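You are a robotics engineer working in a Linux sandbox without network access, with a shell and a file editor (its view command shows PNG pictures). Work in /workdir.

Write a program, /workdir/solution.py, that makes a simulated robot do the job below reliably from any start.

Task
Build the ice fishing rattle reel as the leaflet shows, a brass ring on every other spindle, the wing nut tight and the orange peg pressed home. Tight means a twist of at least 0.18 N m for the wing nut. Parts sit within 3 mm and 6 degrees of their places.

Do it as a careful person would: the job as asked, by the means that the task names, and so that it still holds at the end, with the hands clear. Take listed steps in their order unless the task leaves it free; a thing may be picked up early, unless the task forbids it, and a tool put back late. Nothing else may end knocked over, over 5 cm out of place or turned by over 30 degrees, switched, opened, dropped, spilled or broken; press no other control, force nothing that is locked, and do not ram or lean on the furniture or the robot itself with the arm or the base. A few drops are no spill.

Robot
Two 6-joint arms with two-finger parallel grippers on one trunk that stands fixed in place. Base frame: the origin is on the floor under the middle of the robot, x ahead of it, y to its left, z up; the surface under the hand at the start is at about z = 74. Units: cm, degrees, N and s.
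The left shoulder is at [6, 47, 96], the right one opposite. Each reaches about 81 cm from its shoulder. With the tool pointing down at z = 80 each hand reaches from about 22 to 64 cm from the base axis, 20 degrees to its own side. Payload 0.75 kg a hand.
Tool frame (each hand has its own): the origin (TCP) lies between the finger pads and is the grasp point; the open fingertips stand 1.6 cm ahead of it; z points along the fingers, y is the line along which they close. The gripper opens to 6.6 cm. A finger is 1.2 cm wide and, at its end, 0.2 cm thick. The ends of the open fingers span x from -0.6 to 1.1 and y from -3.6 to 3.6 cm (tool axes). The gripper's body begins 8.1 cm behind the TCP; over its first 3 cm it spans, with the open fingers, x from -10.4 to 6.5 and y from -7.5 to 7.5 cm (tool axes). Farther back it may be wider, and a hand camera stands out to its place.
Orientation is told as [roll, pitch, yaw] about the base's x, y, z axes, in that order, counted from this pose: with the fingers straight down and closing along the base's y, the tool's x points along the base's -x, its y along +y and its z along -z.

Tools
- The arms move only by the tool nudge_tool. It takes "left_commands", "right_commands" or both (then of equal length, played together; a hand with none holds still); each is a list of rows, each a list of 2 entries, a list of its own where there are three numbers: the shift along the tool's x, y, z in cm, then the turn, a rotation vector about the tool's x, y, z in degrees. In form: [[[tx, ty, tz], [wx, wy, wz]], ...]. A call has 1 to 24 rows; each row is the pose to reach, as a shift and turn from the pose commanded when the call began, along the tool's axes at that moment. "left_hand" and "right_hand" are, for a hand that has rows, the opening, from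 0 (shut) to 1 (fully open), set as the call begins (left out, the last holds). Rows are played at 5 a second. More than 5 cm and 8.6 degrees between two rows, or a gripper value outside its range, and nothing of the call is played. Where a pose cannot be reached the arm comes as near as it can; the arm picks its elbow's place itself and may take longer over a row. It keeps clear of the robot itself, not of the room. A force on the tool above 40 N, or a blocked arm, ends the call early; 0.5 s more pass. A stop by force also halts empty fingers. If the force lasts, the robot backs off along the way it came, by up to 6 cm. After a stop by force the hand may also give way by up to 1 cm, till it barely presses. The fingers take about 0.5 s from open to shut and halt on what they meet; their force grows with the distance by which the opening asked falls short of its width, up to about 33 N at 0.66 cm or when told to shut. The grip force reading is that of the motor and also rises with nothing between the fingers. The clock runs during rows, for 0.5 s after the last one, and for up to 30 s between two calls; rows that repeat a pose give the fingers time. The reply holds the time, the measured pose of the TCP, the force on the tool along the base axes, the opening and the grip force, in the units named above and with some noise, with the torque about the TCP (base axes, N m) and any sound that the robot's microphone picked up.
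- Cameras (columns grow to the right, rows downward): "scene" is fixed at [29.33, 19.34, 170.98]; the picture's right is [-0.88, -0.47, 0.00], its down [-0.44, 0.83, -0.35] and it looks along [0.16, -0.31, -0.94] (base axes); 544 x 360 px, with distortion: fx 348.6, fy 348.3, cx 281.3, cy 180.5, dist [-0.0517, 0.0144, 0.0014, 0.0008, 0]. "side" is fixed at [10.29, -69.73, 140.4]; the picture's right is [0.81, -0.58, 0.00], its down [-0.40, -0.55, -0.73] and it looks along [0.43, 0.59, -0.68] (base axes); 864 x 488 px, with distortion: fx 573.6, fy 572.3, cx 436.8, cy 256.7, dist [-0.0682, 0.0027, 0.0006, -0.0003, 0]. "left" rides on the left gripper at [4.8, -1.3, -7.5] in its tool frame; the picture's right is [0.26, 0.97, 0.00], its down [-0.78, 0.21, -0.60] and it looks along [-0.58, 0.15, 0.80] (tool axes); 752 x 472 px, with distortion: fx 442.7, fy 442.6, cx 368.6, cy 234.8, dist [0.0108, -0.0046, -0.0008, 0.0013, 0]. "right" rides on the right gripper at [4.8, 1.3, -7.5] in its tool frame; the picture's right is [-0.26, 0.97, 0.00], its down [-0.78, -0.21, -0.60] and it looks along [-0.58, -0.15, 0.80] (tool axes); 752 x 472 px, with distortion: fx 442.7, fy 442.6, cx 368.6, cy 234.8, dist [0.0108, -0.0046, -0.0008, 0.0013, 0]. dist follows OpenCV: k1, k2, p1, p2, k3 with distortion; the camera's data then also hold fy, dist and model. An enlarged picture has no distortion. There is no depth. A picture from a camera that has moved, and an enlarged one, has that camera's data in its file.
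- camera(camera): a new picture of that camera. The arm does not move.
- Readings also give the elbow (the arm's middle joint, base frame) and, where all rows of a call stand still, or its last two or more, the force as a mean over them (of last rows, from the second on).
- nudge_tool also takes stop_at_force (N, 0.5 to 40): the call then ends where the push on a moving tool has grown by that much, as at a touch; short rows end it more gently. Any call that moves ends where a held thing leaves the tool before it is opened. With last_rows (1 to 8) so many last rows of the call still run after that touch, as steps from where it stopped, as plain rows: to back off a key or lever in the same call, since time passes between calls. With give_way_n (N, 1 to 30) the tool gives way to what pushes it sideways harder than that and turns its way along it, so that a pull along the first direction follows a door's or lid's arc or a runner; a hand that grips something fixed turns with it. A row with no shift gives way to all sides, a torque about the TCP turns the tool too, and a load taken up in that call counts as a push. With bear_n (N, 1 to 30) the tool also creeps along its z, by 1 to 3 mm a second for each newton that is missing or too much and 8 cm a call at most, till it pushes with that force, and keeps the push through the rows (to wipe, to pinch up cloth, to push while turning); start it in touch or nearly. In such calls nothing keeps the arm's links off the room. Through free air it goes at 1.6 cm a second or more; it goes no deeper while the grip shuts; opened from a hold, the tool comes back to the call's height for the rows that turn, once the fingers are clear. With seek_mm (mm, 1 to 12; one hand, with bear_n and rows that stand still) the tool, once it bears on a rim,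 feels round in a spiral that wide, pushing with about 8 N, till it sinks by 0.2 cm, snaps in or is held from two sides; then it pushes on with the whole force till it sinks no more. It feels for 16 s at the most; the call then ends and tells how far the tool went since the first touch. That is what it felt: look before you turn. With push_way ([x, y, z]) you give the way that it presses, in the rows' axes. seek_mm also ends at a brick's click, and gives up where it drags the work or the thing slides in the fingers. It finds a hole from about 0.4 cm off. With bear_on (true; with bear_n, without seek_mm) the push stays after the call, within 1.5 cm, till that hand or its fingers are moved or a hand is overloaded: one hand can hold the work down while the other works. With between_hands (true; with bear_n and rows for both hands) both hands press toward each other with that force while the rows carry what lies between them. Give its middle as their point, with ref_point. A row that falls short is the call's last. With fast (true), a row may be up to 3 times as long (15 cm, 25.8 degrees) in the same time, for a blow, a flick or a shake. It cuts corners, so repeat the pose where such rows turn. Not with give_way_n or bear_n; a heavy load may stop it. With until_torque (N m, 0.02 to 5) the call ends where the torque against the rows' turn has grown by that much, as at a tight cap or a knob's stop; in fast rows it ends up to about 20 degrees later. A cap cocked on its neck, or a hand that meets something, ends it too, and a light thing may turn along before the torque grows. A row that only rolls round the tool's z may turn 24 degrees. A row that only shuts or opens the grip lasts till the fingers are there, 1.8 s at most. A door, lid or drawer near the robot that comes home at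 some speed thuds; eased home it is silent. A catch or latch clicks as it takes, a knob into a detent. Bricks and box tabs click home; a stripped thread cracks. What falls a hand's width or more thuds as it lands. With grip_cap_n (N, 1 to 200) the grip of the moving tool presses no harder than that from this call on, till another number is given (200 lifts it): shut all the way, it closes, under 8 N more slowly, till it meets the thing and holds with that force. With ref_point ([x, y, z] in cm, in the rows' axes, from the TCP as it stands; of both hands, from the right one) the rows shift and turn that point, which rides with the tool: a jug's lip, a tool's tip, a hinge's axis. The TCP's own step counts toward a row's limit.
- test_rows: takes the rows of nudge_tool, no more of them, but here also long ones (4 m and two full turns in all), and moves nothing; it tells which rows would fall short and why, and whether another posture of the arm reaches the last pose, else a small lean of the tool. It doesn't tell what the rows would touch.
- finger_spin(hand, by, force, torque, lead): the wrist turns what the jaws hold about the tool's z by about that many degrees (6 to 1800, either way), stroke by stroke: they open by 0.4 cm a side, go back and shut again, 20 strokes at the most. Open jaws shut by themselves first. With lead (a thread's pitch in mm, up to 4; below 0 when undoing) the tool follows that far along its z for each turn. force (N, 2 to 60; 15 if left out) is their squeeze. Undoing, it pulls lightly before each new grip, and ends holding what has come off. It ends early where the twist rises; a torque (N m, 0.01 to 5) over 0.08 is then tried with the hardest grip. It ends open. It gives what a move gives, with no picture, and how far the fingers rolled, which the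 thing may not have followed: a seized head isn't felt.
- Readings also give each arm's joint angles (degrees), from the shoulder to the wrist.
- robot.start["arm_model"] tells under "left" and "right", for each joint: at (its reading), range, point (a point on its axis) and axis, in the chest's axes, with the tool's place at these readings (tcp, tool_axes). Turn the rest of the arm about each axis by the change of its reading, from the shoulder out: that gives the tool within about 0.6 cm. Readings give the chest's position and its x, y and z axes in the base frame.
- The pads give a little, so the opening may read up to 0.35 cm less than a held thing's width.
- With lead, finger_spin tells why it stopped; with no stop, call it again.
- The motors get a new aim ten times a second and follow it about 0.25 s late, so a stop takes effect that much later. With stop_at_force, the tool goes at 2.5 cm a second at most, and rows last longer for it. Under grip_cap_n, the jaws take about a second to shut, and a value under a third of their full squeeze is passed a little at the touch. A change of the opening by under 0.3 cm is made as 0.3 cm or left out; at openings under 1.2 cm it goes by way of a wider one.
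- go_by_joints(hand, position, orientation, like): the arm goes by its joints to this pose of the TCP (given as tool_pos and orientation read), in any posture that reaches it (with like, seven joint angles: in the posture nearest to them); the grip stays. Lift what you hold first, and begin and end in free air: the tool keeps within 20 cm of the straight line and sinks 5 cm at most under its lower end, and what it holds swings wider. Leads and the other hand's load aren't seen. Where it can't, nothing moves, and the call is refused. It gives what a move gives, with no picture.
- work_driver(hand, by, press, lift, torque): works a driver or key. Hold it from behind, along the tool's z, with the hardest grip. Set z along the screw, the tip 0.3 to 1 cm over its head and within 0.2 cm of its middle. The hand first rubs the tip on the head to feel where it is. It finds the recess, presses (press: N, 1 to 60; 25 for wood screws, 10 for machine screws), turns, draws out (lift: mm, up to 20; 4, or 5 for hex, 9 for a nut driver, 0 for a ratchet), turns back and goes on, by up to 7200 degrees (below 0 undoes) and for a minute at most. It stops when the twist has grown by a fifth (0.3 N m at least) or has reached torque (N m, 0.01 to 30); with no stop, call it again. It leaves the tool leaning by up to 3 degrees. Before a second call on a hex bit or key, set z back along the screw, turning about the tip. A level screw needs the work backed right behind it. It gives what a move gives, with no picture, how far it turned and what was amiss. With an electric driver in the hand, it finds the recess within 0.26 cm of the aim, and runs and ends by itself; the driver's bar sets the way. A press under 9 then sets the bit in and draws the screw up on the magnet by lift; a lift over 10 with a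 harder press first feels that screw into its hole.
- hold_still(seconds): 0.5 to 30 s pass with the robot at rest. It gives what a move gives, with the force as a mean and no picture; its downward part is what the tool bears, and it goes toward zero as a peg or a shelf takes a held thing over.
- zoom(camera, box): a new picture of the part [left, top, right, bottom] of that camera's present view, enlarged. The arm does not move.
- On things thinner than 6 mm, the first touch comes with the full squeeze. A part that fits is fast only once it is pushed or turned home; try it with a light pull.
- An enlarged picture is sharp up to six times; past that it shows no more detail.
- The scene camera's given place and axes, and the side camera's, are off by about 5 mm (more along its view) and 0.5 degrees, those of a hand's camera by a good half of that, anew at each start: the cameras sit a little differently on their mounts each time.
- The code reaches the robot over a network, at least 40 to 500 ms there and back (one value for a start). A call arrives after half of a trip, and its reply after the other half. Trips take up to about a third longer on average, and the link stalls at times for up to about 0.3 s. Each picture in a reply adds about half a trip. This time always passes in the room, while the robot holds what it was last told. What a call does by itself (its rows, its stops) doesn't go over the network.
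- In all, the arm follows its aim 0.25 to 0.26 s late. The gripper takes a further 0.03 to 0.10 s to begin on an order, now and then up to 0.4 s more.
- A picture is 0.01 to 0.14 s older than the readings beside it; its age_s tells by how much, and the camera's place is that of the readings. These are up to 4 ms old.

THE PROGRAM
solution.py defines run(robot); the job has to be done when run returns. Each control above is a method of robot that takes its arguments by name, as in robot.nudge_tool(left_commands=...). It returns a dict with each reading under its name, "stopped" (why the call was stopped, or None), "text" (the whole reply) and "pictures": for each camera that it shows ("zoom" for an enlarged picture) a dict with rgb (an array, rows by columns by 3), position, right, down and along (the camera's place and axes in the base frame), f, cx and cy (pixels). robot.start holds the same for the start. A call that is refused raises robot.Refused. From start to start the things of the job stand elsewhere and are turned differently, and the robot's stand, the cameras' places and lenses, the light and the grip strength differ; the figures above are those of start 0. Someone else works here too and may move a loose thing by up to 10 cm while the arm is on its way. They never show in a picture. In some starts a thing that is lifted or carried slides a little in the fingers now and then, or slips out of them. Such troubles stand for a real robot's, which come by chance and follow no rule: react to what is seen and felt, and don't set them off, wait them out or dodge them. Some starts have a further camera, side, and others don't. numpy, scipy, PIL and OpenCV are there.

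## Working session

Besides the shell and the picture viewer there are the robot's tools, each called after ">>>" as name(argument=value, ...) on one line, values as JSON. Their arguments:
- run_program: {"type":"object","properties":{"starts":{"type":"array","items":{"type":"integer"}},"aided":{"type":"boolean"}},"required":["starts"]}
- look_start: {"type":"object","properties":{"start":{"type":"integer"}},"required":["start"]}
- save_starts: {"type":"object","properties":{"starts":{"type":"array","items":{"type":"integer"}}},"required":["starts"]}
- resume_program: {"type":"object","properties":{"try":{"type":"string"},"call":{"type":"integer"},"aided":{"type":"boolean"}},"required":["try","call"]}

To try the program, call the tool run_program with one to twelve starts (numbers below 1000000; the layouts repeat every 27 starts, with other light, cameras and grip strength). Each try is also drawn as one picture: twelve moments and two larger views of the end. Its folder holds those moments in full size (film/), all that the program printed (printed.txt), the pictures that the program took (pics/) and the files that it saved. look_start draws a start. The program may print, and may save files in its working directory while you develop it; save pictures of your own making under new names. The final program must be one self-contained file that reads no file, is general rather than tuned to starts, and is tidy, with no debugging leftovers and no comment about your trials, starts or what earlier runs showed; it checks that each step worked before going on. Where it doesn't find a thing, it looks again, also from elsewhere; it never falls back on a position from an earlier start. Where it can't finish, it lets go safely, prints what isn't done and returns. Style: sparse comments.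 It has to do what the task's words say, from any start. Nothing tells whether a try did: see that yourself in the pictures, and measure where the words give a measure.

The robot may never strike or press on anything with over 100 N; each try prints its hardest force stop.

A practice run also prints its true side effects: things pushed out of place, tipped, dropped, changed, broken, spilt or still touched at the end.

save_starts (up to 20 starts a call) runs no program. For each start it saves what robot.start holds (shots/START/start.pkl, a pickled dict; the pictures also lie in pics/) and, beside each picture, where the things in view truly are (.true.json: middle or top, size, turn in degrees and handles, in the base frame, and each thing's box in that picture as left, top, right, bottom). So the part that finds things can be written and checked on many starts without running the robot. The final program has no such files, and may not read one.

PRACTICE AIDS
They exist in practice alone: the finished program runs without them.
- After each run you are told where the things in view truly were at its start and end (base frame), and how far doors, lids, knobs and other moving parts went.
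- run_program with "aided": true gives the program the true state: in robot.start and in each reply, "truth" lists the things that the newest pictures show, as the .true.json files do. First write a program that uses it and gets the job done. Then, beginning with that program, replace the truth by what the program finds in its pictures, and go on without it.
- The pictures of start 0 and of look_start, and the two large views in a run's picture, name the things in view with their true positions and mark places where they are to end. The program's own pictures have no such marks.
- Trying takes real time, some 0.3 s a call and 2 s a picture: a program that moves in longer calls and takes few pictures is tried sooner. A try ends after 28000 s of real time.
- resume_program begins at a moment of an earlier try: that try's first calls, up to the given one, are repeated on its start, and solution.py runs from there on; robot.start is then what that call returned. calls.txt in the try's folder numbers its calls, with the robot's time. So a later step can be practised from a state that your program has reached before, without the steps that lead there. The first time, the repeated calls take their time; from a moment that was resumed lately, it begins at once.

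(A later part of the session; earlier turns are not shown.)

```bash
cd /workdir && cat src/55_survey.py src/60_plan.py
```

```text
# ---------------------------------------------------------------- the view from above

SCALE = 11
NEAR, FAR = np.array([12., -58]), np.array([86., 66])


def from_above(picture, camera, zoom=None):
    """Redraws a picture as if its camera looked straight down, sharpened by enlargements; gives it and its camera."""
    eye = camera.at()[:3, 3]
    y, x = np.meshgrid(np.arange(FAR[1], NEAR[1], -1 / SCALE), np.arange(FAR[0], NEAR[0], -1 / SCALE))
    points = apply(inv(camera.at()), np.stack([x, y, 0 * x + TABLE], -1))
    spots = picture.pixel(points)
    shown = picture.shows(spots) & (np.hypot(x - eye[0], y - eye[1]) < 1.3 * (eye[2] - TABLE))
    plain = sample(picture.rgb, spots) * shown[..., None].astype('u1')
    rgb = plain.copy()
    if zoom:
        size = picture.size / min(6, SCALE * np.median(points[..., 2]) / picture.f[0])
        for box in tiles(spots[shown & (x > 17) & (x < 75)][::37], size, picture.size):
            tile = zoom(box)
            uv = tile.pixel(points)
            inside = tile.shows(uv, 1) & shown
            fine = sample(tile.rgb, uv)[inside]
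            if len(fine):
                rgb[inside] = (fine * np.median((plain[inside] + 1.) / (fine + 1.), axis=0)).clip(0, 255)
    view = Picture(dict(rgb=rgb, position=eye, right=[0, -1, 0], down=[-1, 0, 0], along=[0, 0, -1],
                        f=SCALE * (eye[2] - TABLE), cx=SCALE * (FAR[1] - eye[1]), cy=SCALE * (FAR[0] - eye[0])))
    return view, Seat(camera, inv(camera.at()) @ view.T)


def tiles(spots, size, limit):
    """Overlapping boxes of one size that cover these pixels."""
    step = size - 10
    for v in np.arange(spots[:, 1].min(), spots[:, 1].max(), step[1]):
        row = spots[(spots[:, 1] >= v) & (spots[:, 1] <= v + step[1]), 0]
        for u in np.arange(row.min(), row.max(), step[0]):
            corner = np.clip([u - 5, v - 5], 0, limit - size)
            yield [int(c) for c in np.r_[corner, corner + size]]


def colours(picture):
    """For each colour, from 0 to 1, how much each pixel stands out from the bench in that way."""
    def ramp(v, low, high):
        return np.clip((v - low) / (high - low), 0, 1)
    level = np.log(cv2.GaussianBlur(picture.rgb, (0, 0), .8).astype('f4') + 6)
    ground = cv2.medianBlur(cv2.resize(picture.rgb, None, fx=1 / 8, fy=1 / 8, interpolation=cv2.INTER_AREA), 31)
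    light = (level - np.log(cv2.resize(ground, level.shape[1::-1]).astype('f4') + 6)).mean(2)
    r, g, b = cv2.split(level - np.median(level[picture.rgb.any(2)], axis=0))
    plain = 1 - ramp(r - b, .12, .3)
    slope = np.linalg.norm(np.dstack([cv2.Sobel(picture.tone, -1, k, 1 - k) for k in (0, 1)]), axis=2) / 8
    glints = ramp(cv2.GaussianBlur(slope, (0, 0), 1.5), 5, 14)
    return {'tan': 1 - plain, 'red': ramp(r - g, .3, .55), 'green': ramp(g - r, .08, .25),
            'white': plain * ramp(light, .1, .25), 'black': plain * ramp(-light, .22, .5),
            'steel': glints, 'brass': glints * (1 - .35 * plain)}


def silhouette(picture, points):
    mask, uv = np.zeros(picture.size[::-1], 'u1'), picture.pixel(points[points[:, 2] > 2])
    return cv2.fillConvexPoly(mask, cv2.convexHull(uv.round().astype('i4')), 1) if len(uv) else mask


def on_bench(picture, uv, height=0.):
    """The points at this height that show in these pixels of the view from above."""
    depth = picture.T[2, 3] - TABLE - height
    return apply(picture.T, np.insert((np.asarray(uv) - picture.centre) / picture.f, 2, 1, axis=-1) * depth)


def find_leaflet(picture):
    """The pose of the middle of the leaflet's foot."""
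    blue = cv2.blur(picture.rgb[..., 2], (3, 3))
    far = blue[:len(blue) // 3]
    paper = blue > (np.percentile(far, 95) + np.median(blue[blue > 0])) / 2
    paper = cv2.morphologyEx(paper.astype('u1'), cv2.MORPH_CLOSE, np.ones((7, 7)))
    paper = cv2.morphologyEx(paper, cv2.MORPH_OPEN, np.ones((5, 5)))
    outlines = cv2.findContours(paper, cv2.RETR_EXTERNAL, cv2.CHAIN_APPROX_SIMPLE)[0]
    hull = cv2.convexHull(max(outlines, key=lambda c: cv2.contourArea(c) * (c[:, 0, 1].min() < len(far))))
    corners = on_bench(picture, cv2.approxPolyDP(hull, .8 * SCALE, True)[:, 0])
    a, b = max(zip(corners, np.roll(corners, -1, axis=0)), key=lambda side: side[1][1] - side[0][1])
    return upright(*(a + b)[:2] / 2, TABLE, bearing(b - a) - np.pi / 2)


def find_edge(picture):
    """How far ahead of the robot the bench begins."""
    slope = np.linalg.norm(picture.tone[4:] - picture.tone[:-4], axis=2)[:, 27 * SCALE:-24 * SCALE]
    slope = np.median(cv2.dilate(slope, np.ones((7, 1))), axis=1)
    x = FAR[0] - (np.arange(len(slope)) + 5) / SCALE
    return np.r_[x[(x < 34) & (slope > 9 + 1.3 * np.median(slope))], 16][0]


def likely_places(picture, stain, shape, period, count):
    """The poses on the bench at which the shape's footprint is most filled and least surrounded by its colour."""
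    low = shape.skin[shape.skin[:, 2] < 3.3]
    size, height = np.linalg.norm(low[:, :2], axis=1).max(), low[:, 2].max() * .7
    step = 1 if size < 2.5 else 2 if size < 5 else 4
    stain = cv2.resize(stain, None, fx=1 / step, fy=1 / step, interpolation=cv2.INTER_AREA)
    r, rim = int((size + 1.2) * SCALE / step), int(.9 * SCALE / step)
    turns = spaced(0, period, min(1.2 / size, .4))[:-1] if period else [0.]
    scores = []
    for a in turns:
        inner = np.zeros((2 * r + 1, 2 * r + 1), 'f4')
        cv2.fillConvexPoly(inner, cv2.convexHull(np.round(r - (low @ rz(a).T)[:, 1::-1] * SCALE / step).astype('i4')), 1)
        outer = cv2.dilate(inner, cv2.getStructuringElement(cv2.MORPH_ELLIPSE, (2 * rim + 1,) * 2)) - inner
        scores.append(cv2.filter2D(stain, -1, inner / inner.sum() - outer / outer.sum()))
    score, ways, places = np.max(scores, 0), np.argmax(scores, 0), []
    while len(places) < count and score.max() > .15:
        v, u = np.unravel_index(score.argmax(), score.shape)
        x, y, _ = on_bench(picture, (np.array([u, v]) + .5) * step - .5, height)
        places.append(upright(x, y, TABLE, turns[ways[v, u]]))
        cv2.circle(score, (int(u), int(v)), max(r // 3, int(2 * SCALE / step)), 0, -1)
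    return places


class Surveyor(Bench):
    def __init__(self, robot):
        super().__init__(robot)
        self.scene = Frame(self.belief, None, Picture(robot.start['pictures']['scene']).T, spread(.5, 1, .5, .5))
        self.leaflet = self.edge = self.cage = None
        counts = {'disc': 2, 'ring': 3, 'spindle': 6}
        self.parts = {name: [self.add(name) for _ in range(counts.get(name, 1))] for name in KINDS}
        self.holders = self.base, self.rack, self.tray = [self.parts[name][0] for name in ('reel arm', 'rack', 'tray')]
        for spindle, T in zip(self.parts['spindle'], RACK_SEATS):
            spindle.put(self.rack, T, spread(.1, .02, 1.5, 0))
        for name, T in TRAY_SEATS.items():
            self.parts[name][0].put(self.tray, T, spread(.15, .02, .1, 0))
        for thing in self.things:
            thing.home = thing.parent and Seat(thing.parent, thing.local())

    def loose(self):
        return [t for t in self.things if t.parent is None]

    def whole(self, thing):
        """The shape of a thing with all that sits on it."""
        return Group(*[(t.shape, inv(thing.at()) @ t.at()) for t in self.things if thing in t.hosts()])

    def glance(self, view, camera, thing):
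        """The arguments for finding a thing, with all on it, in a view from above."""
        shape, back = self.whole(thing), inv(camera.at())
        uv = view.pixel(apply(back @ thing.at(), shape.skin))
        near = [t for t in self.things if thing not in t.hosts() and np.linalg.norm(t.place() - thing.place()) < 25]
        return dict(picture=view.crop((uv.min(0) + uv.max(0)) / 2, np.ptp(uv, axis=0) / 2 + 5 * SCALE), camera=camera,
                    thing=thing, shape=shape, cover=Group(*[(t.shape, back @ t.at()) for t in near]))

    def locate(self, view, camera, stains, thing):
        """Looks for a lost thing all over the bench, save where other things are."""
        back = inv(camera.at())
        taken = (~view.rgb.any(2)).astype('u1')
        taken[int((FAR[0] - self.edge + 3) * SCALE):] = 1
        solids = [(t.shape.skin, t.at()) for t in self.things if not t.lost()] + [(LEAFLET.points, self.leaflet.at())]
        solids += [(shape.points, arm.at() @ T) for arm in self.arms for shape, T in jaws(arm.width)]
        for points, T in solids:
            taken |= silhouette(view, apply(back @ T, points))
        stain = stains[thing.kind.colour] * (1 - cv2.dilate(taken, np.ones((9, 9))))
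        shape, best = self.whole(thing), (.75, None)
        for lie in thing.kind.lies:
            period = thing.period if lie is STANDING else np.pi if thing.shape.reversible else 2 * np.pi
            turn = 0 if not period else 30 if period < 2 else 60 / np.ptp(shape.skin, axis=0).max() ** .7
            for T in likely_places(view, stain, Group((shape, lie)), period, 5):
                thing.put(None, T, spread(.6, .02, .1, turn), lie)
                score, found = match(**self.glance(view, camera, thing))
                if score > .5:
                    fill = cv2.mean(stain, silhouette(view, apply(found[1], shape.skin)))[0]
                    TRACE('note', '    ', thing.name, T[:2, 3], round(fill, 2), round(score, 2), level=1.5)
                    if fill > .3 and score + .4 * fill > best[0]:
                        T = camera.at() @ found[1] @ inv(lie)
                        best = score + .4 * fill, (upright(*T[:2, 3], TABLE, yaw_of(T)), spread(1, .02, .1, min(turn, 9)), lie)
        if best[1]:
            thing.put(None, *best[1])
        if not (best[1] and sight(**self.glance(view, camera, thing), least=.4)):
            thing.lose()

    def locate_lost(self, view, camera):
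        stains = colours(view)
        for thing in self.loose():
            if thing.lost():
                self.locate(view, camera, stains, thing)

    def take_stock(self):
        """Finds all loose things with the scene camera: first where they were, else anywhere."""
        view, camera = from_above(Picture(self.robot.camera(camera='scene')['pictures']['scene']), self.scene,
                                  lambda box: Picture(self.robot.zoom(camera='scene', box=box)['pictures']['zoom']))
        if self.leaflet is None:
            self.leaflet, self.edge = Seat(self.scene, inv(self.scene.at()) @ find_leaflet(view)), find_edge(view)
        for thing in self.loose():
            if not thing.lost():
                thing.loosen(spread(.3, 0, 0, 2 if thing.period or thing.lying() else 0))
                if not sight(**self.glance(view, camera, thing), least=.58):
                    thing.lose()
        self.locate_lost(view, camera)
        TRACE('stock', self, view, camera)
        return view, camera


# ---------------------------------------------------------------- choosing grasps and places

FLOOR = TABLE + 14.5
DETOUR = 7
SPIN, ACROSS = 15 * DEG, (-1, 0, 1, 11, 12, 13)
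TILTS = np.array([0, 10, 20, 28, 35, 41, 46, -10, -20, -30, -40]) * DEG
SLANTS = np.array([52, 44, 36, 28, 16, 0, -16, -30, -42]) * DEG
ROLLS = np.array([0, 12, -12, 22, -22]) * DEG
HOUSING_CORNERS = np.vstack([block.corners for block in HOUSING])
HOUSING_EDGES = np.vstack([block.points[::4] for block in HOUSING])

# Hold: the tool's pose in a part's frame, the part's width there, and how much wider the fingers open.
# Target: the goal's frame, how the part lies in it, the turn after which the goal is the same, the height at which
# the part meets its seat, and the heights from which it may be let go.
Hold = collections.namedtuple('Hold', 'T width cost room', defaults=[1.4])
Target = collections.namedtuple('Target', 'T lie period entry drops', defaults=(STANDING, 0, 0, [0]))
Plan = collections.namedtuple('Plan', 'cost arm hold turn drop')


class Obstacles:
    """The things near a place, as points that the gripper has to stay clear of."""

    def __init__(self, bench, place, but=(), more=()):
        skins = [apply(T, shape.skin) for shape, T in [(t.shape, t.at()) for t in bench.things if t not in but] + list(more)]
        skins = [P[np.linalg.norm((P - place)[:, :2], axis=1) < 24] for P in skins]
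        skins = [P for P in skins if len(P)] + [np.zeros((1, 3))]
        self.points, self.starts = np.vstack(skins), np.cumsum([0] + [len(P) for P in skins[:-1]])
        self.leaflet = bench.leaflet.at()

    def cost(self, T, width):
        P = apply(inv(T), self.points)
        P[:, 1] = np.abs(P[:, 1])
        body = np.min([block.distance(P) for block in HOUSING], axis=0)
        P[:, 1] -= width / 2
        fingers = np.minimum(FINGER.distance(P), KNUCKLE.distance(P))
        body = np.r_[np.minimum.reduceat(body, self.starts), apply(T, HOUSING_CORNERS)[:, 2].min() - TABLE,
                     clearance(self.leaflet, T, width) - .5]
        fingers = np.minimum.reduceat(fingers, self.starts)
        if body.min() < .5 or fingers.min() < .08:
            return np.inf
        return (np.maximum(2 - body, 0) ** 2).sum() + 6 * (np.maximum(.7 - fingers, 0) ** 2).sum()


def clearance(leaflet, T, width):
    """How far the gripper is from the leaflet and from the robot's own platform."""
    points = np.vstack([HOUSING_EDGES] + [apply(J, shape.corners) for shape, J in jaws(width)])
    return min(LEAFLET.distance(apply(inv(leaflet) @ T, points)).min(), PLATFORM.distance(apply(T, points)).min())


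def strain(arm, *poses):
    """A cost for the postures of these poses; infinite where the arm cannot take them well."""
    Q = [arm.joints(T) for T in poses]
    least = min(margin(q) for q in Q)
    if least < 0:
        return np.inf
    return 3 * max(1 - least / (14 * DEG), 0) ** 2 + .25 * Q[0][3] ** 2 + .1 * Q[0][5] ** 2


def lying_holds(thing):
    """Across the part, slanted so that it can be stood up and rolled for more reach, or by its ends."""
    radius, length, T = thing.lie[2, 3], 2 * abs(thing.lie[0, 3]), thing.at()
    ways = [(turn, way * tilt, roll, max(thing.kind.grip + .25, length / 2), thing.kind.width, (tilt - 40 * DEG) ** 2 + 14 * roll ** 2)
            for turn, way in ((np.pi, 1), (0, -1)) for tilt in SLANTS for roll in ROLLS if abs(roll) + abs(tilt) / 4 < 27 * DEG]
    if thing.shape is not NUT and length < FULL_OPENING - 1.2:
        ways += [(turn * DEG, k * SPIN, 0, length / 2, length, 4) for turn in (90, -90) for k in range(-3, 4)]
    for turn, tilt, roll, along, width, cost in ways:
        R = expm(roll * T[:3, 2]) @ facing(bearing(T[:, 2]) + turn, tilt)
        depth = radius - .15 - .5 * abs(R[2, 0]) - (width / 2 + .4) * abs(R[2, 1])
        yield Hold(inv(T) @ pose(apply(T, along * UP) - R[:, 2] * depth / R[2, 2] - R @ FINGERTIP, R), width, cost)


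def standing_holds(thing):
    """From all sides and at many tilts; only across the tray's ridge can the fingertips reach under a part's foot."""
    width, height = thing.kind.width, max(thing.kind.grip, .1)
    grips = [(spin, width, height, 0) for spin in range(24)]
    if thing.parent is not None and thing.parent.shape is TRAY:
        grips = [(spin, width, thing.kind.grip, 0) if spin in ACROSS else (spin, width, height, 6) for spin in range(24)]
    if thing.shape is NUT:
        grips = [(spin, width, height, 0) for spin in (6, 18)] + [(spin, BOSS, height, 1.5) for spin in ACROSS]
    if thing.shape is BASE:
        grips = [(spin, width, z, (z - height) / 2) for spin in range(0, 24, 2) for z in (height, 9.4, 11.5, 12.2)]
    for (spin, width, height, cost), tilt in itertools.product(grips, TILTS):
        R = facing(spin * SPIN, tilt)
        yield Hold(pose((height + .5 * abs(np.sin(tilt))) * UP - R @ FINGERTIP, R), width, cost + 2 * (tilt - 15 * DEG) ** 2)


def holds(thing):
    """The ways to take a thing as it rests now, the handiest first."""
    ways = list(lying_holds(thing) if thing.lying() else standing_holds(thing))
    return sorted(ways + [hold._replace(cost=hold.cost + 3, room=.6) for hold in ways], key=lambda hold: hold.cost)


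def backed(T, distance):
    return T @ pose((0, 0, -distance))


def aloft(T, hang=0.):
    return shifted(T, max(FLOOR + hang - apply(T, FINGERTIP)[2], 0) * UP)


def stand_off(thing):
    return 9. if thing.name in ('disc', 'reel arm') else 5.


def pick_cost(arm, thing, hold, around):
    T = thing.at() @ hold.T
    if T[2, 2] > -.5:
        return np.inf
    view = backed(T, stand_off(thing))
    cost = hold.cost + strain(arm, T, view, aloft(view), aloft(T, thing.kind.grip))
    for step in (T, backed(T, 2.5), view, shifted(T, 2.5 * UP), shifted(T, 6 * UP)):
        cost += around.cost(step, hold.width + hold.room) * (1 if step is T else .2) if cost < np.inf else 0
    return cost


def easiest_pick(bench, thing, but=(), more=(), arms=None):
    around, best = Obstacles(bench, thing.place(), [thing, *but], more), np.inf
    for hold, arm in itertools.product(holds(thing), bench.arms if arms is None else arms):
        if hold.cost < best - 1:
            best = min(best, pick_cost(arm, thing, hold, around))
    return best


def picks(bench, thing, around):
    """The ways to have a thing in hand as (cost, arm, hold), the best first."""
    if isinstance(thing.parent, Arm):
        yield 0, thing.parent, Hold(inv(thing.local()), thing.parent.width, 0)
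        return
    known = []
    for hold, arm in itertools.product(holds(thing), bench.arms):
        while known and known[0][0] <= hold.cost:
            yield known.pop(0)
        cost = pick_cost(arm, thing, hold, around) + .3 * (arm is not bench.busy) + bench.dislike(thing, arm, hold)
        bisect.insort(known, (cost, arm, hold), key=lambda pick: pick[0])
    yield from known


def put_cost(arm, T, width, hang, target, around):
    """Gives the cost of letting a thing go from the tool's pose T, and from how high that is best done."""
    cost, drops = strain(arm, T, aloft(shifted(T, (target.entry + 3) * UP), hang)), target.drops
    if cost == np.inf:
        return cost, 0
    heights = np.r_[drops, spaced(drops[-1], max(target.entry, drops[-1]) + 2, 2)[1:]]
    costs = np.array([around.cost(shifted(T, h * UP), width + .9) for h in heights])
    return min((cost + costs[k:].max() + .35 * h, h) for k, h in enumerate(drops))


def easiest_puts(bench, thing, target, but=(), more=()):
    """For each arm, the least cost of putting a thing in its place from one of its handiest holds."""
    around = Obstacles(bench, target.T[:3, 3], [thing, *but], more)
    poses = [(target.T @ pose(R=rz(k * SPIN)) @ hold.T, hold.width) for hold in holds(thing)[:4] for k in range(24)]
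    return {arm: min(put_cost(arm, T, width, thing.kind.grip, target, around)[0] for T, width in poses) for arm in bench.arms}


def prospects(bench, thing, target, but=(), more=()):
    """Gives the cost of putting a thing in its place from where a double of it lies, if need be by way of the bench."""
    arms = [arm for arm, cost in easiest_puts(bench, thing, target, but, more).items() if cost < 4]

    def prospect(double):
        direct = plan(bench, double, target, [thing, *but], more).cost
        return direct if direct < DETOUR else min(direct, DETOUR + easiest_pick(bench, double, [thing, *but], more, arms))
    return prospect


def plan(bench, thing, target, but=(), more=()):
    """The best arm, hold, turn about the goal's axis and height of release; no arm if there is no way."""
    here = Obstacles(bench, thing.place(), [thing, *but], more)
    there = Obstacles(bench, target.T[:3, 3], [t for t in bench.things if thing in t.hosts()] + list(but), more)
    best, known = Plan(np.inf, None, None, 0, 0), {}
    for first, arm, hold in picks(bench, thing, here):
        if first >= best.cost:
            break
        for turn in np.arange(0, 2 * np.pi - .01, target.period or SPIN):
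            T = target.T @ pose(R=rz(turn)) @ target.lie @ hold.T
            key = arm.side, hold.width, tuple(T.round(3).ravel())
            if key not in known:
                known[key] = put_cost(arm, T, hold.width, thing.kind.grip, target, there)
            if first + known[key][0] < best.cost:
                best = Plan(first + known[key][0], arm, hold, turn, known[key][1])
    TRACE('planned', thing, best)
    return best


def grid(bench, step):
    x, y = np.meshgrid(np.arange(bench.edge + 3, 58, step), np.arange(-50, 50, step))
    return np.c_[x.ravel(), y.ravel(), 0 * x.ravel() + TABLE]


def gaps(points, shape, T):
    """How far each point is from the shape, seen from above."""
    return cKDTree(apply(T, shape.skin)[:, :2]).query(points[..., :2])[0]


def reaches(bench, points):
    return [np.linalg.norm((points - arm.shoulder)[..., :2], axis=-1) for arm in bench.arms]


def over(value, limit):
    return np.maximum(value - limit, 0)


def sites(bench):
    """Poses for the reel arm, the best first: both arms reach it, one of them upright, and there is room around it."""
    base = bench.base
    axles = np.vstack([base.place(), grid(bench, 1.)])
    left, right = reaches(bench, axles)
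    near = np.minimum(left, right)
    cost = .12 * over(near, 52) ** 2 + .04 * over(left, 62) ** 2 + .05 * over(right, 59) ** 2
    effort = 5 if bench.cage else 1.5
    cost += effort * (np.arange(len(axles)) > 0) + .02 * np.linalg.norm(axles - base.place(), axis=1)
    usable = (near < 56.5) & (left < 69) & (right < 66.5) & (axles[:, 0] > max(bench.edge + 4.5, 27))
    axles, turns = axles[usable], np.arange(-8, 9) * SPIN
    along = np.array([heading(yaw_of(base.at()) + a) for a in turns])
    spine = axles[:, None, None] + np.linspace(0, 15, 6)[:, None] * along[:, None]
    half_width = np.linspace(6, 2.2, 6)
    cost = cost[usable, None] + .5 * turns ** 2 + effort * ((turns != 0) & (np.flatnonzero(usable) == 0)[:, None])
    tail = spine[:, :, -1]
    cost += over(max(bench.edge + 5, 27.5), tail[..., 0]) ** 2 + 9 * over(5, LEAFLET.distance(apply(inv(bench.leaflet.at()), tail)))
    fetch = np.array(reaches(bench, bench.parts['peg'][0].place()))
    cost += np.min([.1 * over(r, 59) ** 2 + min(.1 * over(f, 58) ** 2, 4) for r, f in zip(reaches(bench, tail), fetch)], axis=0)
    for thing in bench.things:
        if base in thing.hosts() or thing.lost():
            continue
        gap = gaps(spine, thing.shape, thing.at())
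        room, to_axle = (gap - half_width).min(-1), gap[..., 0]
        if thing in (bench.rack, bench.tray):
            cost += 40 * over(1.2, room) + .3 * over(2.5, room)
        elif thing.parent is not None:
            cost += .06 * over(12, to_axle) ** 2
        else:
            crowding = .25 * over(3, room) ** 2 + .05 * over(11, to_axle) ** 2
            cost += np.where(room < 1.3, 4 if thing.name == 'disc' else 1.6, np.minimum(crowding, 1.6))
    for k in np.argsort(cost, axis=None)[:2000]:
        i, j = np.unravel_index(k, cost.shape)
        if cost[i, j] < 25:
            yield cost[i, j], pose(axles[i], rz(bearing(along[j])))


def spots(bench, thing, site):
    """Free places away from the reel's site as (cost, the arm that brings the thing, pose), the best first."""
    points = grid(bench, 2.)
    size = thing.shape.radius if thing.name == 'disc' else 2.5
    others = [(t.shape, t.at()) for t in bench.things if t is not thing] + [(FINISHED, site)]
    room = np.min([gaps(points, shape, T) for shape, T in others], axis=0) - size
    room = np.minimum(room, np.minimum(LEAFLET.distance(apply(inv(bench.leaflet.at()), points)) - size - 3,
                                       2 * (points[:, 0] - max(bench.edge, 22) - size)))
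    common = .15 * over(7, room) ** 2 + 99 * (room < 1.5) + over(np.abs(points[:, 1]), 42)
    common += .05 * over(18 + size, np.linalg.norm(points - site[:3, 3], axis=1)) ** 2
    common += .03 * np.linalg.norm(points - thing.place(), axis=1)
    found = []
    for (bring, near), (fetch, far) in itertools.product(zip(bench.arms, reaches(bench, points)), repeat=2):
        cost = common + .015 * (far - 43) ** 2 + .06 * over(near, 56) ** 2
        for _ in range(3):
            k = cost.argmin()
            found.append((cost[k], bring, pose(points[k], rz(bearing(fetch.shoulder - points[k])))))
            cost += 99 * (np.linalg.norm(points - points[k], axis=1) < 7)
    return sorted((spot for spot in found if spot[0] < 99), key=lambda spot: spot[0])
```

```bash
cd /workdir && cat src/70_moves.py src/75_hunt.py
```

```text
# ---------------------------------------------------------------- picking and placing

class Worker(Surveyor):
    def __init__(self, robot):
        super().__init__(robot)
        self.busy = self.helper = None
        self.tried = []
        self.far_camera = Frame(self.belief, None, np.eye(4), np.zeros(6))

    def dislike(self, thing, arm, hold):
        """A cost for taking a thing much as it was taken before."""
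        R = (thing.at() @ hold.T)[:3, :3]
        return sum(1.2 for t, a, old in self.tried if t is thing and a is arm and np.linalg.norm(logm(old.T @ R)) < .3)

    def travel(self, arm, goal, **options):
        here = arm.at()
        if np.linalg.norm((here - goal)[:2, 3]) < 1 and np.abs(arm.joints(goal) - arm.q).max() < 30 * DEG:
            return arm.glide(goal, 2.5, **options)
        hang = max(arm.hang(here), arm.hang(goal))
        for rise in (0, 5, 10):
            up, above = (aloft(T, hang) for T in (here, goal))
            start, end = (arm.joints(T) for T in (up, above))
            swing = arm.arc(start, end, FLOOR + hang + rise)
            if not self.leaflet or min(clearance(self.leaflet.at(), arm.at(q), FULL_OPENING) for q in swing) > 1:
                break
        self.belief.loosen(arm.slots, arm.DOUBT * .04)
        arm.follow(arm.line(here, up, 2.5) + swing + arm.line(above, goal, 2.5), **options)

    def park(self, arm):
        self.travel(arm, pose([26, 52 * arm.sign, 102], facing(20 * DEG * arm.sign, 0)))

    def dismiss(self):
        if self.helper:
            self.park(self.helper)
        self.helper = None

    def use(self, arm):
        if arm is not self.busy:
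            self.dismiss()
            if self.busy:
                self.park(self.busy)
        self.busy = arm

    def nearest_arm(self, place):
        return min(self.arms, key=lambda arm: np.linalg.norm(place - arm.shoulder))

    def face(self, arm, target, distance, turn, tilt, thing=None):
        """Points the hand's camera at a place, from where the thing shows well; tells whether there is such a view."""
        self.use(arm)
        around, radial, q = Obstacles(self, target), bearing(target - arm.shoulder), arm.q
        views = [(viewpoint(target, radial + turn + a, t, distance), .5 * a * a + 3 * (t - tilt) ** 2)
                 for a in np.arange(-4, 5) * 20 * DEG for t in TILTS]
        views = sorted(((cost + strain(arm, T, aloft(T)), k, T) for k, (T, cost) in enumerate(views)))
        best = np.inf, None
        for cost, _, T in views:
            if cost >= best[0]:
                break
            cost += around.cost(T, FULL_OPENING)
            if cost < best[0]:
                arm.q = arm.joints(T)
                hidden = over(3, self.shown(arm.first, arm.camera, thing)) if thing else 0
                best = min(best, (cost + hidden, T), key=lambda view: view[0])
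        arm.q = q
        if best[0] < np.inf:
            self.travel(arm, best[1], opening=FULL_OPENING)
        return best[0] < np.inf

    def inspect(self, arm, target, distance, things, turn=0., tilt=15 * DEG):
        """Looks at these things from where the first of them shows well."""
        return self.see(arm, *things) if self.face(arm, target, distance, turn, tilt, things[0]) else [False] * len(things)

    def verify(self, thing):
        """Takes a close look at where a thing is thought to be."""
        middle, distance = apply(thing.at(), thing.shape.skin.mean(0)), 28 if thing in self.holders else 22
        return any(self.inspect(self.nearest_arm(middle), middle, distance, thing.hosts()[:2], turn)[0] for turn in (.7, -.7))

    def post(self, place):
        """The idle arm goes to where its camera looks across at this place."""
        arm = self.helper = next(a for a in self.arms if a is not self.busy)
        way, distance = bearing(place - arm.shoulder), np.linalg.norm((place - arm.shoulder)[:2])
        radius = np.clip(distance - 28, 25, 36)
        tilt = np.arctan2(distance - radius + 8, 103 - place[2]) - 33 * DEG
        self.travel(arm, pose(arm.shoulder + radius * heading(way) + 2 * UP, facing(way, tilt)), opening=FULL_OPENING)

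    def watch_from_afar(self, things):
        """The idle arm sees how these things stand to each other."""
        if not self.helper:
            self.post(np.mean([t.place() for t in things], axis=0))
        self.far_camera.put(self.helper.camera, np.eye(4), spread(.15, .15, .3, .3))
        return self.read(self.snapshot(self.helper, things), self.far_camera, things)

    def pick(self, thing, way):
        arm, hold = way.arm, way.hold
        wide, bias = min(hold.width + hold.room, FULL_OPENING), np.zeros(3)
        self.use(arm)
        self.tried.append((thing, arm, (thing.at() @ hold.T)[:3, :3]))
        view = backed(thing.at() @ hold.T, stand_off(thing))
        self.travel(arm, view, opening=FULL_OPENING if thing.name in ('disc', 'reel arm') else wide)
        if not self.see(arm, thing)[0]:
            self.dismiss()
            if not self.inspect(arm, thing.place(), 22, thing.hosts()[:2], tilt=0)[0]:
                raise Trouble(f'the {thing.name} is not where it was', thing)
            self.travel(arm, backed(thing.at() @ hold.T, stand_off(thing)), opening=wide)
        for _ in range(3):
            T = shifted(thing.at() @ hold.T, bias)
            near = backed(T, 2)
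            arm.follow(arm.line(arm.at(), near, 1.5) + arm.line(near, T, .5), opening=wide, free=False)
            miss = arm.tip() - apply(thing.at() @ hold.T, FINGERTIP)
            TRACE('note', '  land', miss, level=1 if np.linalg.norm(miss) > .25 else 1.2)
            if np.linalg.norm(miss) < .25:
                break
            bias -= .5 * miss.clip(-.4, .4)
        if np.linalg.norm(miss) > .6:
            raise Trouble(f'the fingers did not get to the {thing.name}')
        held = inv(arm.at()) @ thing.at()
        arm.grip(0)
        TRACE('note', '  gripped', thing.name, arm.width, offset(inv(hold.T), held)[:3], level=1.2)
        if abs(arm.width - hold.width + .15) > .4:
            raise Trouble(f'the fingers did not close on the {thing.name}', thing)
        held[1, 3] -= apply(held @ hold.T, FINGERTIP)[1]
        on_reel = self.base in thing.hosts()[1:]
        thing.put(arm, held, spread(.15, .12, 3, 3 if thing.period else 0))
        arm.load = thing
        arm.glide(shifted(arm.at(), 1.6 * UP), .5, free=False)
        if on_reel:
            self.jostle()

    def look_in_hand(self, arm, marks=()):
        """Finds the held part anew, and with it what it is to go on; tells which of them were found."""
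        part = arm.load
        part.loosen(spread(.15, .15, 2.5, 1.5 if part.period else 0))
        found = self.see(arm, part, *marks)
        return [found[0] or self.see(arm, part)[0], *found[1:]]

    def lower(self, arm, seat, height, step, bias=0., **options):
        """Brings the held part to a height over its seat; gives where its foot then is, from that point."""
        goal = seat.at() @ at_height(height)
        arm.glide(shifted(goal, bias) @ inv(arm.load.local()), step, **options)
        miss = arm.load.place() - goal[:3, 3]
        TRACE('note', f'  lower {height:.2f}', miss, level=1.2)
        return miss

    def hover(self, arm, seat, entry, marks, twice=False):
        """Brings the held part over its seat, and sees how the two stand to each other."""
        part = arm.load
        self.travel(arm, seat.at() @ at_height(entry + 2.2) @ inv(part.local()))
        held, *found = self.look_in_hand(arm, marks)
        if not held:
            raise Trouble(f'the {part.name} is not held as it was', part)
        TRACE('note', '  doubt', part.name, round(self.belief.doubt(seat, part), 3), found, level=1)
        if twice or not any(found) or self.belief.doubt(seat, part) > .1:
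            if not any(found):
                self.jostle()
            if not any(found + self.watch_from_afar([part, *marks])[1:]):
                raise Trouble('the reel is not where it was', self.base)
            TRACE('note', '  doubt far', round(self.belief.doubt(seat, part), 3), level=1)

    def line_up(self, arm, seat, height):
        """Stops with the held part just over its seat; gives the aim's correction with which that came right."""
        bias = np.zeros(3)
        for _ in range(4):
            miss = self.lower(arm, seat, height, .5, bias)
            bias -= .4 * miss * [1, 1, 0]
            if np.linalg.norm(miss[:2]) < .17:
                break
            self.lower(arm, seat, height + 1.2, .6, free=False)
        return bias

    def enter(self, arm, seat, entry, depth, marks):
        """Starts the held part into or onto its seat; pressing down pushes outward, so it aims a little inward."""
        part, inward = arm.load, -heading(bearing(seat.place() - arm.shoulder))
        limit = depth - (.25 if part.name == 'peg' else .42)
        for attempt in range(4):
            self.hover(arm, seat, entry, marks, part.name == 'disc' or attempt > 0)
            bias = self.line_up(arm, seat, entry + .5) + .08 * inward
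            short = self.lower(arm, seat, entry - depth, .3, bias, free=False)[2]
            TRACE('note', '  enter', part.name, attempt, round(short, 2), level=1)
            if short < limit or self.feel(arm, seat, entry - depth, bias, inward, limit):
                return
            self.lower(arm, seat, entry + 1.6, .6, free=False)
        raise Trouble(f'the {part.name} did not go on', part)

    def feel(self, arm, seat, height, bias, inward, limit):
        """Slides the part round on what it bears on; tells whether it sank to within the limit of this height."""
        part = arm.load
        here = start = shifted(seat.at() @ at_height(height), bias) @ inv(part.local())
        self.jostle()
        for angle in np.arange(5) * np.pi / 2:
            goal = shifted(start, .3 * inward + .6 * rz(angle) @ inward)
            arm.follow(arm.line(here, goal, .25), free=False)
            here, T = goal, inv(seat.at()) @ part.at()
            TRACE('note', '    feel', T[:3, 3] - height * UP, level=1)
            if T[2, 3] < height + limit:
                self.belief.update(seat, part, pose(T[2, 3] * UP, T[:3, :3]), np.diag([300., 300, 0, 0, 0, 0]))
                self.lower(arm, seat, height, .3, free=False)
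                return True
        return False

    def jostle(self):
        """Whatever touches the reel may shift it and turn its cage."""
        self.base.loosen(spread(.15, 0, 0, 1))
        if self.cage:
            self.cage.loosen(spread(0, 0, .1, 2))

    def release(self, arm, parent, T, doubt, lie=STANDING):
        part, arm.load = arm.load, None
        part.put(parent, T, doubt, lie)
        arm.grip(min(arm.width + 1.05, FULL_OPENING), rows=2)

    def set_down(self, arm, goal, lie):
        """Lays the held part on the bench."""
        part = arm.load
        self.dismiss()
        self.travel(arm, goal @ at_height(2.5) @ lie @ inv(part.local()))
        self.look_in_hand(arm)
        arm.glide(goal @ at_height(-.05) @ lie @ inv(part.local()), .5, free=False)
        T = part.at() @ inv(lie)
        self.release(arm, None, upright(*T[:2, 3], TABLE, yaw_of(T)), spread(.4, .02, .1, 5), lie)
        arm.glide(shifted(arm.at(), 2.5 * UP), .8, free=False)

    def shift(self, part, site, outlook=lambda double: 0, limit=np.inf):
        """Moves a part to a free place, if that and outlook, the cost of using it there, stay under the limit."""
        lies = part.kind.lies[:1 + (part.lying() or isinstance(part.parent, Arm))]
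        ways = [(lie, turn, 2 * np.pi) for lie in lies if lie is not STANDING for turn in (90, -90, 55, -55, 125, -125)]
        ways += [(lie, 0, 0) for lie in lies if lie is STANDING]
        best, double = (np.inf, None, None, None), copy.copy(part)
        for (cost, _, spot), (lie, turn, period) in itertools.product(spots(self, part, site), ways):
            double.parent, double.base, double.lie = None, spot @ pose(R=rz(turn * DEG)), lie
            cost += 5 * (lie is not lies[0])
            later = outlook(double) if cost + 2 < best[0] else np.inf
            if later < limit:
                way = plan(self, part, Target(double.base, lie, period))
                if way.cost + later < limit and cost + way.cost + 2 * later < best[0]:
                    best = cost + way.cost + 2 * later, way, double.base @ pose(R=rz(way.turn)), lie
                    TRACE('keep')
        _, way, goal, lie = best
        if way:
            TRACE('kept')
            TRACE('note', 'SHIFT', LOG['plan'], 'to', goal[:2, 3], 'standing' if lie is STANDING else 'lying')
            if not way.arm.load:
                self.pick(part, way)
            self.set_down(way.arm, goal, lie)
        return bool(way)

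    def put_aside(self, arm):
        """Lays the held part on the bench, if need be just as it hangs."""
        part, T = arm.load, arm.at()
        if part is not self.base:
            if self.shift(part, self.base.at()):
                return
            spot = next(spot for _, bring, spot in spots(self, part, self.base.at()) if bring is arm)[:3, 3]
            T = pose(spot + 10 * UP, facing(bearing(spot - arm.shoulder), 0))
            self.travel(arm, T)
        lowest = apply(T @ part.local(), part.shape.skin)[:, 2].min()
        arm.glide(shifted(T, (TABLE + .1 - lowest) * UP), .5, free=False)
        self.release(arm, None, part.at(), np.zeros(6))
        part.lose()

    def let_go(self):
        arm = self.busy
        if arm and arm.load:
            self.put_aside(arm)
        elif arm:
            arm.grip(min(arm.width + 1.5, FULL_OPENING))

    def carry_reel(self, site, way):
        """Carries the reel arm by its axle, just clear of what it passes over."""
        arm, base = way.arm, self.base
        self.pick(base, way)
        swing = arm.arc(arm.q, arm.joints(site @ at_height(1.6) @ inv(base.local())), 0)
        swept = cKDTree(np.vstack([apply(arm.at(q) @ base.local(), BOARD.skin)[:, :2] for q in swing]))
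        passed = np.vstack([apply(t.at(), t.shape.skin) for t in self.things if base not in t.hosts()])
        lift = np.r_[passed[swept.query(passed[:, :2])[0] < 1.5, 2] - TABLE, 0].max() + 3
        arm.glide(shifted(arm.at(), (lift - 1.6) * UP), .8)
        arm.follow(arm.arc(arm.q, arm.joints(site @ at_height(lift) @ way.hold.T), arm.tip()[2] - .5))
        base.loosen(spread(.3, .3, 4, 3))
        self.see(arm, base)
        TRACE('note', '  reel in hand: lift', round(lift, 1), 'lean', round(lean(base.at()) / DEG, 1), base.place())
        arm.glide(site @ inv(base.local()), .5, free=False)
        self.release(arm, None, upright(*base.place()[:2], TABLE, yaw_of(base.at())), spread(.5, .02, .1, 5))
        arm.glide(shifted(arm.at(), 3 * UP), .8, free=False)




# ---------------------------------------------------------------- finding what has fallen

class Veil:
    """Hides whatever shows on the marked pixels of a picture."""

    def __init__(self, picture, mask):
        self.picture, self.mask = picture, mask

    def hides(self, P, eye):
        return sample(self.mask, self.picture.pixel(P)[None])[0] > 0 if len(P) else np.zeros(0, bool)


def attitudes(part, step):
    """All attitudes in which a part can come to rest, about a step apart."""
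    for tilt in spaced(0, np.pi / len(part.shape.flips), step):
        for azimuth in spaced(0, 2 * np.pi, step / max(np.sin(tilt), step / 6))[1:]:
            R = turn_onto(UP, rz(azimuth) @ ry(tilt) @ UP + 1e-6)
            if part.shape is not NUT:
                yield R
                continue
            for spin in spaced(0, np.pi, step)[1:]:
                if lean(part.nearest_lie(pose(R=R @ rz(spin)))[1]) < 32 * DEG:
                    yield R @ rz(spin)


class Hunter(Worker):
    def comb(self, things):
        """Passes the hands' cameras over the bench till these things are found."""
        for arm, radius, angle in itertools.product(self.arms, (27, 42), (0, 35, 70)):
            if any(t.lost() for t in things):
                way = -arm.sign * angle * DEG
                self.use(arm)
                self.travel(arm, pose(arm.shoulder + radius * heading(way) + 6 * UP, facing(way, -10 * DEG)),
                            opening=FULL_OPENING)
                self.locate_lost(*from_above(arm.picture(), arm.camera))

    def explained(self, picture, arm):
        """Marks the pixels at which the known things have their edges."""
        cover, mask = self.cover(arm.camera), np.zeros(picture.size[::-1], 'u1')
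        for shape, T in cover.members:
            if shape in (FINGER, KNUCKLE):
                mask |= cv2.dilate(silhouette(picture, apply(T, shape.corners)), np.ones((11, 11)))
            else:
                P, D = picture.outline(shape, T, cover)
                strokes = picture.pixel(apply(T, np.stack([P - .2 * D, P + .2 * D], 1)))
                cv2.polylines(mask, list(strokes.round().astype('i4')), False, 1, 3)
        return mask

    def leads(self, picture, arm, part, place):
        """Poses near a place at which the part would account for edges that nothing else does, the best first."""
        camera, large = arm.camera.at(), part.shape is DISC
        target = apply(inv(camera), place)
        reach = (13 if large else 10) * picture.f[0] / target[2]
        picture = picture.crop(picture.pixel(target), reach * 1.2)
        mask, bare = self.explained(picture, arm), Group()
        middle, extent = part.shape.skin.mean(0), np.ptp(part.shape.skin, axis=0) / 2
        near, far = (np.log((camera[2, 3] - TABLE - z) / (camera[2, 3] - place[2])) for z in (12, .5))
        guesses = [pose(target * np.exp(k) - R @ middle, R) for k in spaced(near, far, max(.12 / extent[1], .05))
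                   for R in camera[:3, :3].T @ list(attitudes(part, max(.5 / extent.max(), .15)))]
        cover, S = Group(self.cover(arm.camera), Veil(picture, mask)), np.diag(spread(.6, .6, 12, 10 * bool(part.period)) ** 2)
        tried, found = [], []
        for _, T in picture.search(part.shape, guesses, bare, reach * (.5 if large else 1), 4 if large else 2, mask)[:600]:
            spot = picture.pixel(apply(T, middle))
            if len(tried) < 24 and sum(np.linalg.norm(spot - other) < 14 for other in tried) < 5:
                tried.append(spot)
                for _ in range(2):
                    T, _, share = picture.fit(part.shape, T, T, S, cover)
                shown = len(picture.outline(part.shape, T, cover)[0]) / (len(picture.outline(part.shape, T, bare)[0]) + 1)
                if apply(camera @ T, part.shape.skin)[:, 2].min() > TABLE - 1.5:
                    found.append((share * min(shown + .4, 1), camera @ T))
        found.sort(key=lambda lead: -lead[0])
        TRACE('leads', part, picture, camera, mask, found)
        return [(T, camera[:3, 3]) for share, T in found[:3] if share > .45]

    def follow_up(self, picture, arm, part, T, eye):
        """Tells whether a picture from another side bears out a pose that was seen from this eye."""
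        middle = apply(T, part.shape.skin.mean(0))
        ray = pose(middle, turn_onto(UP, eye - middle))
        veil = Veil(picture, self.explained(picture, arm))
        part.put(None, ray, spread(.12, 1, 8, 3), inv(ray) @ T)
        if sight(picture, arm.camera, part, Group(self.cover(arm.camera, part), veil), .55):
            lie, T = part.nearest_lie(part.at())
            part.put(None, T, spread(.15, .12, 4, 4), lie)
            TRACE('note', '  FOUND', part.name, T[:3, 3], 'lean %.0f' % (lean(T) / DEG), 'lying' * part.lying())
        else:
            part.put(None, np.eye(4), np.zeros(6))
        return not part.lost()

    def rummage(self, part, place, seats):
        """Looks at a place from several sides for a lost part, on one of these seats or resting anyhow."""
        arm, leads = self.nearest_arm(place), []
        for turn, tilt in ((0, -10), (1.2, 10), (-1.2, 10), (0, 25)):
            if not self.face(arm, place, 27, turn, tilt * DEG):
                return False
            picture = arm.picture()
            self.read(picture, arm.camera, [t for t in self.things if np.linalg.norm(t.place() - place) < 16])
            for seat in seats:
                part.put(seat.parent, seat.T, spread(.12 if part.name == 'ring' else .05, .3, 2, 90 * bool(part.period)))
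                if (self.shown(picture, arm.camera, part) > 1 and sight(picture, arm.camera, part, self.cover(arm.camera, part), .6)
                        and offset(seat.at(), part.at())[2] > -.25):
                    return True
                part.put(None, np.eye(4), np.zeros(6))
            if any(self.follow_up(picture, arm, part, *lead) for lead in leads):
                return True
            leads = self.leads(picture, arm, part, place) + leads[:2]
            if not leads and turn > 0 and np.linalg.norm(place - self.base.place()) > 12:
                break
        return False

    def hunt(self, part, seats):
        """Searches where a lost part was last, and on everything that it may have fallen on."""
        hosts = [(self.base, 0), (self.base, 12), (self.rack, 0), (self.tray, 5)] + [(disc, 0) for disc in self.parts['disc']]
        start, done = part.last[:3, 3], []
        places = [apply(host.at(), [x, 0, 0]) for host, x in hosts if not host.lost()] + [start]
        for place in sorted(places, key=lambda p: np.linalg.norm((p - start)[:2]) - 5 * (p is places[0])):
            place = np.r_[place[:2], TABLE + 4]
            if all(np.linalg.norm(place - other) > 6 for other in done):
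                done.append(place)
                if self.rummage(part, place, [seat for seat in seats if np.linalg.norm(seat.place() - place) < 13]):
                    return
```

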